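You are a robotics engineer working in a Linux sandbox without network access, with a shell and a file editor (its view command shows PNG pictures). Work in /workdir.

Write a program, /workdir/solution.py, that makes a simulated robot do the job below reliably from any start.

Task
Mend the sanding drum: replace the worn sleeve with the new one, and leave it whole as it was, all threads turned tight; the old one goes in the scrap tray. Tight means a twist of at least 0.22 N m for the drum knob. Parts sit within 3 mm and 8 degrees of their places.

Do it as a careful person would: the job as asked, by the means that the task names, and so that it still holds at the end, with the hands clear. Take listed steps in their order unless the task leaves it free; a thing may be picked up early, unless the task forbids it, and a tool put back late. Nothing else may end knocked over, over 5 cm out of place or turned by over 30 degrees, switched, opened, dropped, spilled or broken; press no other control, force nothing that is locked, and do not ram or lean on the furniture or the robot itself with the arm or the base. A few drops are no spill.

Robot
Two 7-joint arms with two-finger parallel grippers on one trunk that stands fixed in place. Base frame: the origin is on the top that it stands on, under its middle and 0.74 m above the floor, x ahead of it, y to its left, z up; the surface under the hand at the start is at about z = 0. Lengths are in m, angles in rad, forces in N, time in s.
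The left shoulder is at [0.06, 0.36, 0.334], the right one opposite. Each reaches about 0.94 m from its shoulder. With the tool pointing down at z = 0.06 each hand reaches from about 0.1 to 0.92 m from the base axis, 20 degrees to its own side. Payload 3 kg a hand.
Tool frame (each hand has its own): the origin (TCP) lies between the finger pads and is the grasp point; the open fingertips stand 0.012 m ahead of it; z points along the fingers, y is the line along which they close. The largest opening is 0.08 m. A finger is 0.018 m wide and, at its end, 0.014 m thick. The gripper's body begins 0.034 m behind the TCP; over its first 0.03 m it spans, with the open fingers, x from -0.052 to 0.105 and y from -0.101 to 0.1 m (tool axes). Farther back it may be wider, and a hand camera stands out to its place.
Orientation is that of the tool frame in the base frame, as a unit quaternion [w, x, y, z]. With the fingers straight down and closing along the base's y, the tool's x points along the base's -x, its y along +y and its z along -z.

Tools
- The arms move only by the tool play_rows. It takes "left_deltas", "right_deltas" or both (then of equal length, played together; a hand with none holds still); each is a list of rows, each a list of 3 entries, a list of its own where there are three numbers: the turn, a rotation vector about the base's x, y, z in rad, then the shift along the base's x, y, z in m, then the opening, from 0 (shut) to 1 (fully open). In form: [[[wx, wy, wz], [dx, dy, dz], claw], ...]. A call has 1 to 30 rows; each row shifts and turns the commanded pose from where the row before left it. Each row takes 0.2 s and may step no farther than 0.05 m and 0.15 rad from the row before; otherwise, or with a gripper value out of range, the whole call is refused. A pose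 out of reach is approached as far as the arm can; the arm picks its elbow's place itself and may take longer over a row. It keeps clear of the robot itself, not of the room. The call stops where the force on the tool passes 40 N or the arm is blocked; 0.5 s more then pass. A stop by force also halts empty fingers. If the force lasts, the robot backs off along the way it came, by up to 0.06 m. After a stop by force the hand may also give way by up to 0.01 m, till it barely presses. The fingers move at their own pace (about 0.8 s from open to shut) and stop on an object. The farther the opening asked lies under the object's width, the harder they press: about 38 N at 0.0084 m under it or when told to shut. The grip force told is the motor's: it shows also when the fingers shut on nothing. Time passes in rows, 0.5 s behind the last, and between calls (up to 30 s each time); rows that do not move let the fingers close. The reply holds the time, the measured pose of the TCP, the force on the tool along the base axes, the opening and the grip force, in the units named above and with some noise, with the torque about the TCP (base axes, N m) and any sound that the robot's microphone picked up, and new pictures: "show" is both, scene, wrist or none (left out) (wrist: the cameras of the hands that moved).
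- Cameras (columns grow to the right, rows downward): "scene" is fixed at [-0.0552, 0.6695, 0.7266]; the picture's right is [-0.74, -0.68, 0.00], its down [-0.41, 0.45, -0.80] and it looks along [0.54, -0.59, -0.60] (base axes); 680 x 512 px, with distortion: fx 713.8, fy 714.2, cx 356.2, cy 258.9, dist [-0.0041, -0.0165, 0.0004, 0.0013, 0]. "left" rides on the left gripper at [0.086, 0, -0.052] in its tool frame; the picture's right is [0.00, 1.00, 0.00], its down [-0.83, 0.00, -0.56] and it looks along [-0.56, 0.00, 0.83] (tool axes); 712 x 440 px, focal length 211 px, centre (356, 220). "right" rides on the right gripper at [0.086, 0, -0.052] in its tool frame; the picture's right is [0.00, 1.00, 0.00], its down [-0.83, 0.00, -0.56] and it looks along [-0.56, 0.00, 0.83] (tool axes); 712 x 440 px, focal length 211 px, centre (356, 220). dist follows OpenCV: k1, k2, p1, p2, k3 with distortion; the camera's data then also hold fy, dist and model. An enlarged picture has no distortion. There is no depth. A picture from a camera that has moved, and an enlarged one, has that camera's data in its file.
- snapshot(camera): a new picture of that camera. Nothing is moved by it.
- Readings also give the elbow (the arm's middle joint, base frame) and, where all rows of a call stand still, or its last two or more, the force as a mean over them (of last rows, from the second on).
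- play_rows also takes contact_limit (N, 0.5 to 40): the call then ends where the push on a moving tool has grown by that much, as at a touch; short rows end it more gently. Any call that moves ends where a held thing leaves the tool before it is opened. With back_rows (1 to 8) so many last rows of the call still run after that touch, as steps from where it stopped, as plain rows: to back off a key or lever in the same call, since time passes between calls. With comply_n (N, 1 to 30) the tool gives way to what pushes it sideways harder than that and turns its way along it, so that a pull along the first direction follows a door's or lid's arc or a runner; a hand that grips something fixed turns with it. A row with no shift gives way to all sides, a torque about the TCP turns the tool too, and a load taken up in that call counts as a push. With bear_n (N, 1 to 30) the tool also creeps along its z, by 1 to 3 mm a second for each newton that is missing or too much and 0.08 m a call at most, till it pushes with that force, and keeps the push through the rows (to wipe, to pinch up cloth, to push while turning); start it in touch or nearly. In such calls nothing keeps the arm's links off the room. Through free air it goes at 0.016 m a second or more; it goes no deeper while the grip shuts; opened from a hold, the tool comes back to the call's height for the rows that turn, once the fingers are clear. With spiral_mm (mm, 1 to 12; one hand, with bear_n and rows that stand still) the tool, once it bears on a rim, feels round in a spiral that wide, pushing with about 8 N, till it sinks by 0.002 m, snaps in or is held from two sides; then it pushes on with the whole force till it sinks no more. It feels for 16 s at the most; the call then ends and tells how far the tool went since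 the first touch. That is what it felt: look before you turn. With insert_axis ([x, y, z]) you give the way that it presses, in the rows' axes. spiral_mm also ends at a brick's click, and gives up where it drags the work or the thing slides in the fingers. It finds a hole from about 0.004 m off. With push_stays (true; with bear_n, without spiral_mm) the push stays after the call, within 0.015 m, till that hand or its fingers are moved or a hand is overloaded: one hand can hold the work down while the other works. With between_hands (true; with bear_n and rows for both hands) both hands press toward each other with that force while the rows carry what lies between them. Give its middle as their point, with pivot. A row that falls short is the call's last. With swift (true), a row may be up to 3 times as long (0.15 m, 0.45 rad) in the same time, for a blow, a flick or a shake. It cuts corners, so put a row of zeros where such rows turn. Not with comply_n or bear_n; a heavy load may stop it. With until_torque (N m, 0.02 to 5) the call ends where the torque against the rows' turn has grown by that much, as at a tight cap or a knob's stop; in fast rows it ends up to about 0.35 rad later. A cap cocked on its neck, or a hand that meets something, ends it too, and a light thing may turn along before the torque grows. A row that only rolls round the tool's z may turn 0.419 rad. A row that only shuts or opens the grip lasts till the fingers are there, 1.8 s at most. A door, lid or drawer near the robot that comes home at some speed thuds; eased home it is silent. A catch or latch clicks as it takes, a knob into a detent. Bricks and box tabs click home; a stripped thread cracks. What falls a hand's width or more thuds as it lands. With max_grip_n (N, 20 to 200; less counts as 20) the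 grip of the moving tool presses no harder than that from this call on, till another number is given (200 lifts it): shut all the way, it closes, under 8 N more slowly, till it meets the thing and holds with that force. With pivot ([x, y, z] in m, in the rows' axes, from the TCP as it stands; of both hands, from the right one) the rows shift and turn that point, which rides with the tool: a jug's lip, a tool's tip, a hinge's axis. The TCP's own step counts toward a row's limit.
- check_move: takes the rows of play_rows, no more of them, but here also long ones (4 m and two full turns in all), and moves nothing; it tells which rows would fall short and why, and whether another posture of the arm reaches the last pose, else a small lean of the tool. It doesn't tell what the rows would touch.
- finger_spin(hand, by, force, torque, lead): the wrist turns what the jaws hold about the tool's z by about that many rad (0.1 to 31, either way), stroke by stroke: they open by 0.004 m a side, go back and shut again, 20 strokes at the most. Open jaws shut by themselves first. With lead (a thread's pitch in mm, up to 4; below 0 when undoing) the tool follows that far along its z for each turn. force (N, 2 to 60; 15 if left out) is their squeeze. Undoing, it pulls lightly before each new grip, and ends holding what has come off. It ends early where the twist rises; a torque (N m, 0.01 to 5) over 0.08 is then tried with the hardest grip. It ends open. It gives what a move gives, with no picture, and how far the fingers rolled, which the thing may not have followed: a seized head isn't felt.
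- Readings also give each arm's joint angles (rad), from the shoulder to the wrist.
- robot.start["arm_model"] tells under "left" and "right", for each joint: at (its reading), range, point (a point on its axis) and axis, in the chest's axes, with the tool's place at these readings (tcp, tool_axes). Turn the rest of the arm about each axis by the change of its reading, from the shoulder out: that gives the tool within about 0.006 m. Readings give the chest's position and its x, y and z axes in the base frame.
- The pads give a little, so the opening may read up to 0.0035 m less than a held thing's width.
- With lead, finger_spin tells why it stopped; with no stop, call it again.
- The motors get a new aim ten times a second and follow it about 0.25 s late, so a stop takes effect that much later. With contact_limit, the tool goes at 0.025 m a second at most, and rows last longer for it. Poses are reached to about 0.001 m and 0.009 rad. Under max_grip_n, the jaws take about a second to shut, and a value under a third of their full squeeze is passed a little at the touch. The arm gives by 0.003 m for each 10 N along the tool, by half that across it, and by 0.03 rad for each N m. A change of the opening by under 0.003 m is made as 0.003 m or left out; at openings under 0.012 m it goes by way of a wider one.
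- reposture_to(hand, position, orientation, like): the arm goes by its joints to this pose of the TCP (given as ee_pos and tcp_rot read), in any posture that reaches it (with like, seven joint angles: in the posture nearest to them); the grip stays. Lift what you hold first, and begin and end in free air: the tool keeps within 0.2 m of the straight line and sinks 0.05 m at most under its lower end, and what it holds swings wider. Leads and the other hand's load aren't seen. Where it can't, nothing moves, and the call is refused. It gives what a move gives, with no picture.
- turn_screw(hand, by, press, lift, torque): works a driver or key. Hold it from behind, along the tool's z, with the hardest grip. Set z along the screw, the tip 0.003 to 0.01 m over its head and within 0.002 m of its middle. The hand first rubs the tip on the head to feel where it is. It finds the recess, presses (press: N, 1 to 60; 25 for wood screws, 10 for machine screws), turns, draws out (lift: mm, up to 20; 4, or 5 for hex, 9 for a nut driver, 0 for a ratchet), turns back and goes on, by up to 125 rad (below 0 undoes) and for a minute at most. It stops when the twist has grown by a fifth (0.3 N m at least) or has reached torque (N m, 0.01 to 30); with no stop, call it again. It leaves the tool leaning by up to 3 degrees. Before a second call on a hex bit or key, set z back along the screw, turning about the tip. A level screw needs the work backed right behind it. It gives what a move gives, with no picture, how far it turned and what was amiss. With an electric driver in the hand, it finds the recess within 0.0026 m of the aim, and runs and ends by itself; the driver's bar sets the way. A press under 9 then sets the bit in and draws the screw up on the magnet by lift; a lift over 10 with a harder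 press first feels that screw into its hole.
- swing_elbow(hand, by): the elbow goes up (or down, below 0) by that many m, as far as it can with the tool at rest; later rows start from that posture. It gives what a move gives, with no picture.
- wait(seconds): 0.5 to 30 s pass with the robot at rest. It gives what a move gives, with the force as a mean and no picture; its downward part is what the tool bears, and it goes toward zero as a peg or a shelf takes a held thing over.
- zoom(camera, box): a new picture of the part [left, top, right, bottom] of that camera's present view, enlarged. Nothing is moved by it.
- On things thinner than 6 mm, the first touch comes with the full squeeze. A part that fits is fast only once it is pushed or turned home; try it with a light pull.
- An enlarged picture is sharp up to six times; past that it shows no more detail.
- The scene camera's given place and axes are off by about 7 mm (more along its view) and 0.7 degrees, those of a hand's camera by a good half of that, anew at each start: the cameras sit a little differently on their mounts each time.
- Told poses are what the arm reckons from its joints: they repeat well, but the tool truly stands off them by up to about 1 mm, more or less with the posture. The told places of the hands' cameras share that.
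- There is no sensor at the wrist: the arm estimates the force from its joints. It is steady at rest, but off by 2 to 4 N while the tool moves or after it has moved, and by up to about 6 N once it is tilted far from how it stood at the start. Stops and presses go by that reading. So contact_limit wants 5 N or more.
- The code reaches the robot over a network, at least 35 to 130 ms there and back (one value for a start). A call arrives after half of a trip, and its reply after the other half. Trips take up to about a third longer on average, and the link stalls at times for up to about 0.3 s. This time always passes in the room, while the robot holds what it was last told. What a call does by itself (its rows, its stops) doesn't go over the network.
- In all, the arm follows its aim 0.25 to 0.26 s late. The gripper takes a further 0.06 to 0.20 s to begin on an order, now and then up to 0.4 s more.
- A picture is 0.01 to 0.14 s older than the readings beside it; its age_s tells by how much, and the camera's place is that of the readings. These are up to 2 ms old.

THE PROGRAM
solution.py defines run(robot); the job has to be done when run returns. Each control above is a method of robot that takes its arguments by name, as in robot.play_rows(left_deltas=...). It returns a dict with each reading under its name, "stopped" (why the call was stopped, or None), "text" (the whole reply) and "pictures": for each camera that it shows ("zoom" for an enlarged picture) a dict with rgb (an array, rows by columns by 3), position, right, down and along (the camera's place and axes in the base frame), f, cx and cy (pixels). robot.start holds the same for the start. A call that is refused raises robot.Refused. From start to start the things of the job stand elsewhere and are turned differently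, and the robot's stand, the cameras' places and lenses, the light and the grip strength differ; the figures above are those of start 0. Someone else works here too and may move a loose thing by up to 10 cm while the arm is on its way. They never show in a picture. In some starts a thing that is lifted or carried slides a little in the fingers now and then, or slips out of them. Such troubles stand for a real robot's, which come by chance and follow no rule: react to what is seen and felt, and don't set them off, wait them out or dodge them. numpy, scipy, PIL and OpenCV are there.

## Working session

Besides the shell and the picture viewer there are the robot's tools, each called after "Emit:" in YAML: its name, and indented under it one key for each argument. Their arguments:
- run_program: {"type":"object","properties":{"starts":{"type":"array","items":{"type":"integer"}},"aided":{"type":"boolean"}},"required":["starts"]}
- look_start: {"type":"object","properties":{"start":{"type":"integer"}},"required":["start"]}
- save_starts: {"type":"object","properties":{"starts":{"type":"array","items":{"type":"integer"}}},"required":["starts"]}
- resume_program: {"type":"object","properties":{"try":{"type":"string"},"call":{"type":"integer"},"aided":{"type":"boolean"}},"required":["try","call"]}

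Start 0 reads:
t: 0.0
left_ee_pos: [0.4623, 0.3878, 0.3351]
left_tcp_rot: [0.0, 0.0, 1.0, 0.0]
left_force: [0.0, 0.0, 0.0]
left_wrist_torque: [0.0, 0.0, 0.0]
left_grip_width: 0.0799
left_gripper_force: 0.1
left_joint angles: [-0.075, -0.443, 0.007, 2.517, 0.003, 1.068, -0.072]
left_elbow: [-0.001, 0.355, 0.655]
right_ee_pos: [0.3357, -0.0133, 0.4227]
right_tcp_rot: [0.0, 0.0, 1.0, -0.001]
right_force: [0.0, 0.0, 0.0]
right_wrist_torque: [0.0, 0.0, 0.0]
right_grip_width: 0.0799
right_gripper_force: 0.1
right_joint angles: [0.677, -0.375, 0.192, 2.222, 0.072, 1.29, 0.836]
right_elbow: [0.019, -0.3729, 0.6581]
chest position: [0.0, 0.0, 0.3341]
chest axes: [[1.0, 0.0, 0.0], [0.0, 1.0, 0.0], [0.0, 0.0, 1.0]]
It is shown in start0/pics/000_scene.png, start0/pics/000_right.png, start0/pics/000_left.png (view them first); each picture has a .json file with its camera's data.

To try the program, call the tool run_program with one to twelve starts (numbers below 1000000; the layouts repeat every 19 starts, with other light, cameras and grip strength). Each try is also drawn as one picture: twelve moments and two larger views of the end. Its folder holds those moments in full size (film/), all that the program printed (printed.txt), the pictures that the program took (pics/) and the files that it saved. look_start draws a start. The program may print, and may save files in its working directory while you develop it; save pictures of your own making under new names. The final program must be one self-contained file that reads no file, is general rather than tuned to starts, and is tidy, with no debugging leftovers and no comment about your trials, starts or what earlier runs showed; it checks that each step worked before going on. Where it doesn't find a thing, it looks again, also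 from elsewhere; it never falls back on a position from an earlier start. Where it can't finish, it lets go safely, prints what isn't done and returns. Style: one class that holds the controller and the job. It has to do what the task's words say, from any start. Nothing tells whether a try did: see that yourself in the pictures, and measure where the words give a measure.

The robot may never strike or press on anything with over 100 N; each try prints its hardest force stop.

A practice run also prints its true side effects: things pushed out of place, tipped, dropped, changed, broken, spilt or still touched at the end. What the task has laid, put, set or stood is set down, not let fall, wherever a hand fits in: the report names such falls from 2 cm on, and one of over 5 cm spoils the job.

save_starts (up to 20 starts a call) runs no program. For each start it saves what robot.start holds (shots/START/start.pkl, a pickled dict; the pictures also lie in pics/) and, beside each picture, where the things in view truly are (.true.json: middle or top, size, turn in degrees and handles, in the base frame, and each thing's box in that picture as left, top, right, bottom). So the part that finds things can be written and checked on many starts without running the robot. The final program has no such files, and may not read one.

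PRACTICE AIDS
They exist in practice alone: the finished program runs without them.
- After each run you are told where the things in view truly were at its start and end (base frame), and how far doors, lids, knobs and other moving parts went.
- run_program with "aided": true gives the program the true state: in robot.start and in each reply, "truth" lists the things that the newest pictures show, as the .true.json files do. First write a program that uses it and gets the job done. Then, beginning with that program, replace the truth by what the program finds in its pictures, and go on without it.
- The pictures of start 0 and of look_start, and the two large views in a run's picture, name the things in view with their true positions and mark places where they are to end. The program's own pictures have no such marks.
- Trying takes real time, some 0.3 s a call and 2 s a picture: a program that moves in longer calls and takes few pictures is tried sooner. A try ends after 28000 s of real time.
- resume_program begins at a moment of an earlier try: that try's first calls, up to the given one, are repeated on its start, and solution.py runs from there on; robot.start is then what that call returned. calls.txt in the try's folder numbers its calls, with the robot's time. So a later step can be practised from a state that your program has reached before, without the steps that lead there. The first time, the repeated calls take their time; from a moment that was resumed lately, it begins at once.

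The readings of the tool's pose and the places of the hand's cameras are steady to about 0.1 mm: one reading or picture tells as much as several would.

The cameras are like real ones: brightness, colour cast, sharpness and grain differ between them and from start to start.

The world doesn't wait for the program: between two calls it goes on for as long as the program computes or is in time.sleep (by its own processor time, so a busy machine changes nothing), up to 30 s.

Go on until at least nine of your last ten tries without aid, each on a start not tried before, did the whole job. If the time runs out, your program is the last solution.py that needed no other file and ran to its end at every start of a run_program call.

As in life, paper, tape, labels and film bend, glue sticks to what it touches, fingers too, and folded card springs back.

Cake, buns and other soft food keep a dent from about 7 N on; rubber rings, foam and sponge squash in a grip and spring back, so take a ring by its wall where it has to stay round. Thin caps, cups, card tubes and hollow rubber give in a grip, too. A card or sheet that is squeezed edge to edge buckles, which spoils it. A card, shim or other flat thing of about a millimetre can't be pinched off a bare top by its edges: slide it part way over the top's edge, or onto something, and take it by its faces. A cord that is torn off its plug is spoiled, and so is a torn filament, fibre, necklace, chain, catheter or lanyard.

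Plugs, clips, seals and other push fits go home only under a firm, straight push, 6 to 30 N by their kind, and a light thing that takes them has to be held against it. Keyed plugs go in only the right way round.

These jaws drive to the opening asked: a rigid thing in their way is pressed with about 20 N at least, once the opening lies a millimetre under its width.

```bash
cd /workdir; ls -laR . | head -50; cat start0/pics/*.json; nproc; free -g; python3 -c "import sys, numpy, scipy, cv2, PIL; print(sys.version, numpy.__version__, scipy.__version__, cv2.__version__)"
```

```text
.:
total 16
drwxr-xr-x  4 agent agent 4096 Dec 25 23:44 .
drwxr-xr-x 22 root  root  4096 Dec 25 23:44 ..
drwxr-xr-x  2 agent agent 4096 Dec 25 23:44 pics
drwxr-xr-x  3 agent agent 4096 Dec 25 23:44 start0

./pics:
total 8
drwxr-xr-x 2 agent agent 4096 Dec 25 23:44 .
drwxr-xr-x 4 agent agent 4096 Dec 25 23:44 ..

./start0:
total 12
drwxr-xr-x 3 agent agent 4096 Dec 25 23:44 .
drwxr-xr-x 4 agent agent 4096 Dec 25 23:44 ..
drwxr-xr-x 2 agent agent 4096 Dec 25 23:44 pics

./start0/pics:
total 1240
drwxr-xr-x 2 agent agent   4096 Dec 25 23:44 .
drwxr-xr-x 3 agent agent   4096 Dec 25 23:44 ..
-rw-r--r-- 1 agent agent    192 Jan  1  1970 000_left.json
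-rw-r--r-- 1 agent agent 402634 Jan  1  1970 000_left.png
-rw-r--r-- 1 agent agent    190 Jan  1  1970 000_right.json
-rw-r--r-- 1 agent agent 361219 Jan  1  1970 000_right.png
-rw-r--r-- 1 agent agent    279 Jan  1  1970 000_scene.json
-rw-r--r-- 1 agent agent 475327 Jan  1  1970 000_scene.png
{"position": [0.3758, 0.3875, 0.388], "right": [-0.0008, 1.0, 0.0011], "down": [0.8265, 0.0001, 0.563], "along": [0.563, 0.0013, -0.8265], "f": 211.1, "cx": 356.0, "cy": 220.0, "age_s": 0.115}{"position": [0.2486, -0.0136, 0.474], "right": [-0.0011, 1.0, 0.0], "down": [0.8264, 0.0009, 0.563], "along": [0.563, 0.0006, -0.8265], "f": 211.1, "cx": 356.0, "cy": 220.0, "age_s": 0.123}{"position": [-0.0552, 0.6695, 0.7266], "right": [-0.7371, -0.6758, 0.0], "down": [-0.4083, 0.4453, -0.7969], "along": [0.5385, -0.5873, -0.6042], "f": 713.8, "cx": 356.2, "cy": 258.9, "fy": 714.2, "dist": [-0.0041, -0.0165, 0.0004, 0.0013, 0], "model": "radial", "age_s": 0.097}2
               total        used        free      shared  buff/cache   available
Mem:               3           0           3           0           0           3
Swap:              0           0           0
3.13.15 (main, Aug  5 2026, 12:25:43) [GCC 15.3.0] 2.3.5 1.16.1 4.12.0
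```

View /workdir/start0/pics/000_scene.png

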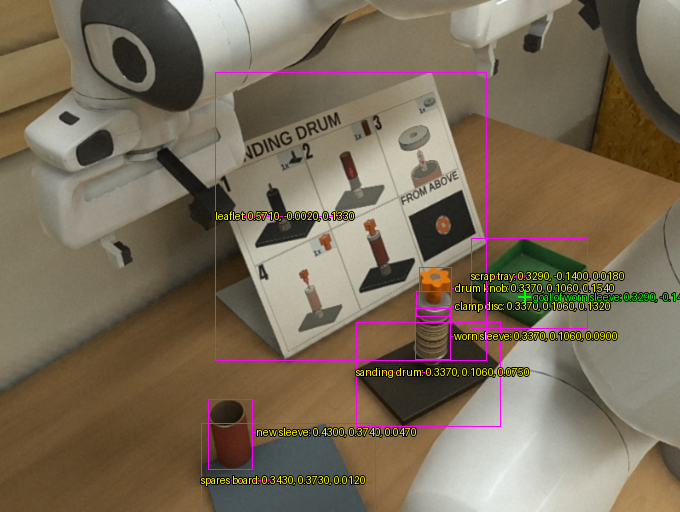

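View /workdir/start0/pics/000_right.png

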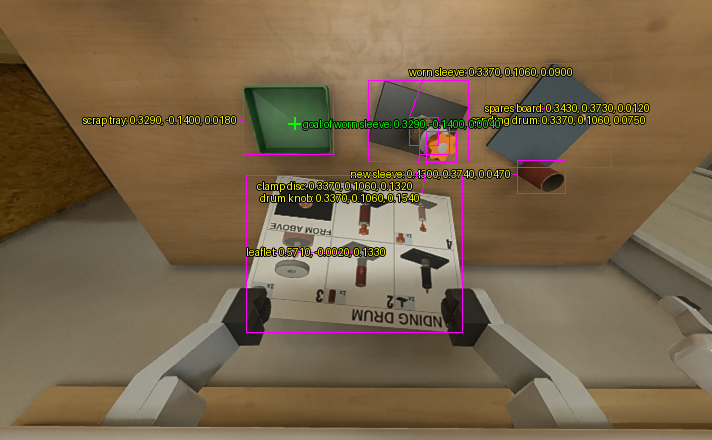

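View /workdir/start0/pics/000_left.png

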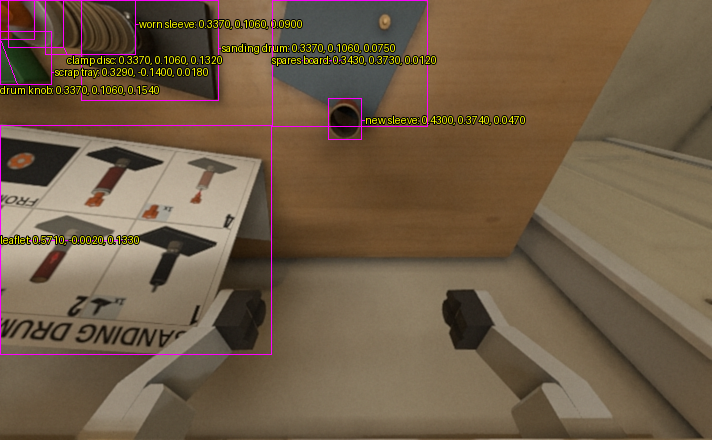

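Emit:
save_starts:
  starts: [0,1,2,3,4,5,6,7,8,9,10,11,12,13,14,15,16,17,18]

```text
shots/0: start.pkl, pics/000_scene.true.json, pics/000_right.true.json, pics/000_left.true.json
shots/1: start.pkl, pics/000_scene.true.json, pics/000_right.true.json, pics/000_left.true.json
shots/2: start.pkl, pics/000_scene.true.json, pics/000_right.true.json, pics/000_left.true.json
shots/3: start.pkl, pics/000_scene.true.json, pics/000_right.true.json, pics/000_left.true.json
shots/4: start.pkl, pics/000_scene.true.json, pics/000_right.true.json, pics/000_left.true.json
shots/5: start.pkl, pics/000_scene.true.json, pics/000_right.true.json, pics/000_left.true.json
shots/6: start.pkl, pics/000_scene.true.json, pics/000_right.true.json, pics/000_left.true.json
shots/7: start.pkl, pics/000_scene.true.json, pics/000_right.true.json, pics/000_left.true.json
shots/8: start.pkl, pics/000_scene.true.json, pics/000_right.true.json, pics/000_left.true.json
shots/9: start.pkl, pics/000_scene.true.json, pics/000_right.true.json, pics/000_left.true.json
shots/10: start.pkl, pics/000_scene.true.json, pics/000_right.true.json, pics/000_left.true.json
shots/11: start.pkl, pics/000_scene.true.json, pics/000_right.true.json, pics/000_left.true.json
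shots/12: start.pkl, pics/000_scene.true.json, pics/000_right.true.json, pics/000_left.true.json
shots/13: start.pkl, pics/000_scene.true.json, pics/000_right.true.json, pics/000_left.true.json
shots/14: start.pkl, pics/000_scene.true.json, pics/000_right.true.json, pics/000_left.true.json
shots/15: start.pkl, pics/000_scene.true.json, pics/000_right.true.json, pics/000_left.true.json
shots/16: start.pkl, pics/000_scene.true.json, pics/000_right.true.json, pics/000_left.true.json
shots/17: start.pkl, pics/000_scene.true.json, pics/000_right.true.json, pics/000_left.true.json
shots/18: start.pkl, pics/000_scene.true.json, pics/000_right.true.json, pics/000_left.true.json
```

```bash
cd /workdir; ls -R shots/0; cat shots/0/pics/000_scene.true.json; echo; python3 -c "
import pickle,pprint
s=pickle.load(open('shots/0/start.pkl','rb'))
for k,v in s.items():
    if k=='pictures':
        for c,p in v.items(): print(c,{a:(b if a!='rgb' else b.shape) for a,b in p.items()})
    else: print(k, v)
"
```

```text
shots/0:
pics
start.pkl

shots/0/pics:
000_left.json
000_left.png
000_left.true.json
000_right.json
000_right.png
000_right.true.json
000_scene.json
000_scene.png
000_scene.true.json
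{"time_s": 0.0, "things": [{"name": "sanding drum", "centre": [0.337, 0.106, 0.075], "size": [0.17, 0.11, 0.15], "yaw": -105.0, "tilt": 0, "foot_top_z": [0.0, 0.15], "box": [356, 322, 500, 426]}, {"name": "new sleeve", "centre": [0.43, 0.374, 0.047], "size": [0.043, 0.043, 0.076], "yaw": -113.0, "tilt": 0, "foot_top_z": [0.009, 0.085], "box": [208, 399, 252, 469]}, {"name": "clamp disc", "centre": [0.337, 0.106, 0.132], "size": [0.044, 0.044, 0.008], "yaw": -105.0, "tilt": 0, "foot_top_z": [0.128, 0.136], "box": [416, 291, 451, 316]}, {"name": "drum knob", "centre": [0.337, 0.106, 0.154], "size": [0.039, 0.037, 0.037], "yaw": -105.0, "tilt": 0, "foot_top_z": [0.136, 0.173], "box": [419, 267, 451, 305]}, {"name": "worn sleeve", "centre": [0.337, 0.106, 0.09], "size": [0.043, 0.043, 0.076], "yaw": -105.0, "tilt": 0, "foot_top_z": [0.052, 0.128], "box": [415, 308, 450, 359]}, {"name": "scrap tray", "top": [0.329, -0.14, 0.004], "size": [0.14, 0.11], "yaw": 90.0}, {"name": "spares board", "centre": [0.343, 0.373, 0.012], "size": [0.16, 0.16, 0.024], "yaw": -116.0, "tilt": 0, "foot_top_z": [0.0, 0.024], "box": [201, 423, 375, 532]}, {"name": "leaflet", "centre": [0.571, -0.002, 0.133], "size": [0.42, 0.193, 0.265], "yaw": -98.0, "tilt": 0, "foot_top_z": [0.0, 0.265], "box": [215, 72, 486, 360]}, {"name": "scrap tray", "centre": [0.329, -0.14, 0.018], "size": [0.15, 0.12, 0.035], "yaw": -90.0, "tilt": 0, "foot_top_z": [0.0, 0.035], "box": [471, 238, 587, 328]}]}
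stopped None
text t: 0.0
left_ee_pos: [0.4623, 0.3878, 0.3351]
left_tcp_rot: [0.0, 0.0, 1.0, 0.0]
left_force: [0.0, 0.0, 0.0]
left_wrist_torque: [0.0, 0.0, 0.0]
left_grip_width: 0.0799
left_gripper_force: 0.1
left_joint angles: [-0.075, -0.443, 0.007, 2.517, 0.003, 1.068, -0.072]
left_elbow: [-0.001, 0.355, 0.655]
right_ee_pos: [0.3357, -0.0133, 0.4227]
right_tcp_rot: [0.0, 0.0, 1.0, -0.001]
right_force: [0.0, 0.0, 0.0]
right_wrist_torque: [0.0, 0.0, 0.0]
right_grip_width: 0.0799
right_gripper_force: 0.1
right_joint angles: [0.677, -0.375, 0.192, 2.222, 0.072, 1.29, 0.836]
right_elbow: [0.019, -0.3729, 0.6581]
chest position: [0.0, 0.0, 0.3341]
chest axes: [[1.0, 0.0, 0.0], [0.0, 1.0, 0.0], [0.0, 0.0, 1.0]]
t 0.0
left_ee_pos [0.4623, 0.3878, 0.3351]
left_tcp_rot [0.0, 0.0, 1.0, 0.0]
left_force [0.0, 0.0, 0.0]
left_wrist_torque [0.0, 0.0, 0.0]
left_grip_width 0.0799
left_gripper_force 0.1
left_joint angles [-0.075, -0.443, 0.007, 2.517, 0.003, 1.068, -0.072]
left_elbow [-0.001, 0.355, 0.655]
right_ee_pos [0.3357, -0.0133, 0.4227]
right_tcp_rot [0.0, 0.0, 1.0, -0.001]
right_force [0.0, 0.0, 0.0]
right_wrist_torque [0.0, 0.0, 0.0]
right_grip_width 0.0799
right_gripper_force 0.1
right_joint angles [0.677, -0.375, 0.192, 2.222, 0.072, 1.29, 0.836]
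right_elbow [0.019, -0.3729, 0.6581]
chest position [0.0, 0.0, 0.3341]
chest axes [[1.0, 0.0, 0.0], [0.0, 1.0, 0.0], [0.0, 0.0, 1.0]]
scene {'position': array([-0.0552,  0.6695,  0.7266]), 'right': array([-0.7371, -0.6758,  0.    ]), 'down': array([-0.4083,  0.4453, -0.7969]), 'along': array([ 0.5385, -0.5873, -0.6042]), 'f': 713.8, 'cx': 356.2, 'cy': 258.9, 'fy': 714.2, 'dist': array([-0.0041, -0.0165,  0.0004,  0.0013,  0.    ]), 'model': 'radial', 'age_s': 0.097, 'rgb': (512, 680, 3)}
right {'position': array([ 0.2486, -0.0136,  0.474 ]), 'right': array([-0.0011,  1.    ,  0.    ]), 'down': array([0.8264, 0.0009, 0.563 ]), 'along': array([ 5.630e-01,  6.000e-04, -8.265e-01]), 'f': 211.1, 'cx': 356.0, 'cy': 220.0, 'age_s': 0.123, 'rgb': (440, 712, 3)}
left {'position': array([0.3758, 0.3875, 0.388 ]), 'right': array([-8.0e-04,  1.0e+00,  1.1e-03]), 'down': array([8.265e-01, 1.000e-04, 5.630e-01]), 'along': array([ 0.563 ,  0.0013, -0.8265]), 'f': 211.1, 'cx': 356.0, 'cy': 220.0, 'age_s': 0.115, 'rgb': (440, 712, 3)}
arm_model {'left': {'at': [-0.0754, -0.44314, 0.00628, 2.51624, 0.00279, 1.06884, -0.07156], 'range': [[-2.86234, 2.86234], [-1.72788, 1.72788], [-2.86234, 2.86234], [0.10472, 3.03687], [-2.86234, 2.86234], [-0.57596, 3.12414], [-3.64774, 2.07694]], 'point': [[0.06, 0.36, 0.0], [0.06, 0.36, 0.0], [-0.0751, 0.3498, 0.2855], [-0.0007, 0.3549, 0.3209], [0.3746, 0.3814, 0.2083], [0.3746, 0.3814, 0.2083], [0.4623, 0.3877, 0.1012]], 'axis': [[0.0, 0.0, -1.0], [-0.0753, 0.9972, 0.0], [0.4275, 0.0323, -0.9034], [-0.0696, 0.9976, 0.0027], [-0.8742, -0.0623, 0.4815], [-0.071, 0.9975, 0.0002], [0.0005, -0.0002, 1.0]], 'slides': [False, False, False, False, False, False, False], 'tcp': [0.4623, 0.3877, 0.0012], 'tool_axes': [[-1.0, 0.0004, 0.0005], [0.0004, 1.0, 0.0002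], [-0.0005, 0.0002, -1.0]]}, 'right': {'at': [0.67789, -0.3749, 0.19199, 2.22215, 0.07226, 1.28962, 0.83654], 'range': [[-2.86234, 2.86234], [-1.72788, 1.72788], [-2.86234, 2.86234], [0.10472, 3.03687], [-2.86234, 2.86234], [-0.57596, 3.12414], [-3.64774, 2.07694]], 'point': [[0.06, -0.36, 0.0], [0.06, -0.36, 0.0], [-0.0301, -0.4326, 0.2941], [0.0187, -0.373, 0.3237], [0.2767, -0.0782, 0.2959], [0.2767, -0.0782, 0.2959], [0.3357, -0.013, 0.1889]], 'axis': [[0.0, 0.0, 1.0], [-0.6271, 0.7789, 0.0], [-0.2852, -0.2296, 0.9305], [-0.7539, 0.6532, -0.0699], [0.6436, 0.713, -0.2782], [-0.7424, 0.6699, -0.0005], [-0.0002, -0.0009, -1.0]], 'slides': [False, False, False, False, False, False, False], 'tcp': [0.3356, -0.0131, 0.0889], 'tool_axes': [[-1.0, -0.0002, 0.0002], [-0.0002, 1.0, -0.0009], [-0.0002, -0.0009, -1.0]]}}
```

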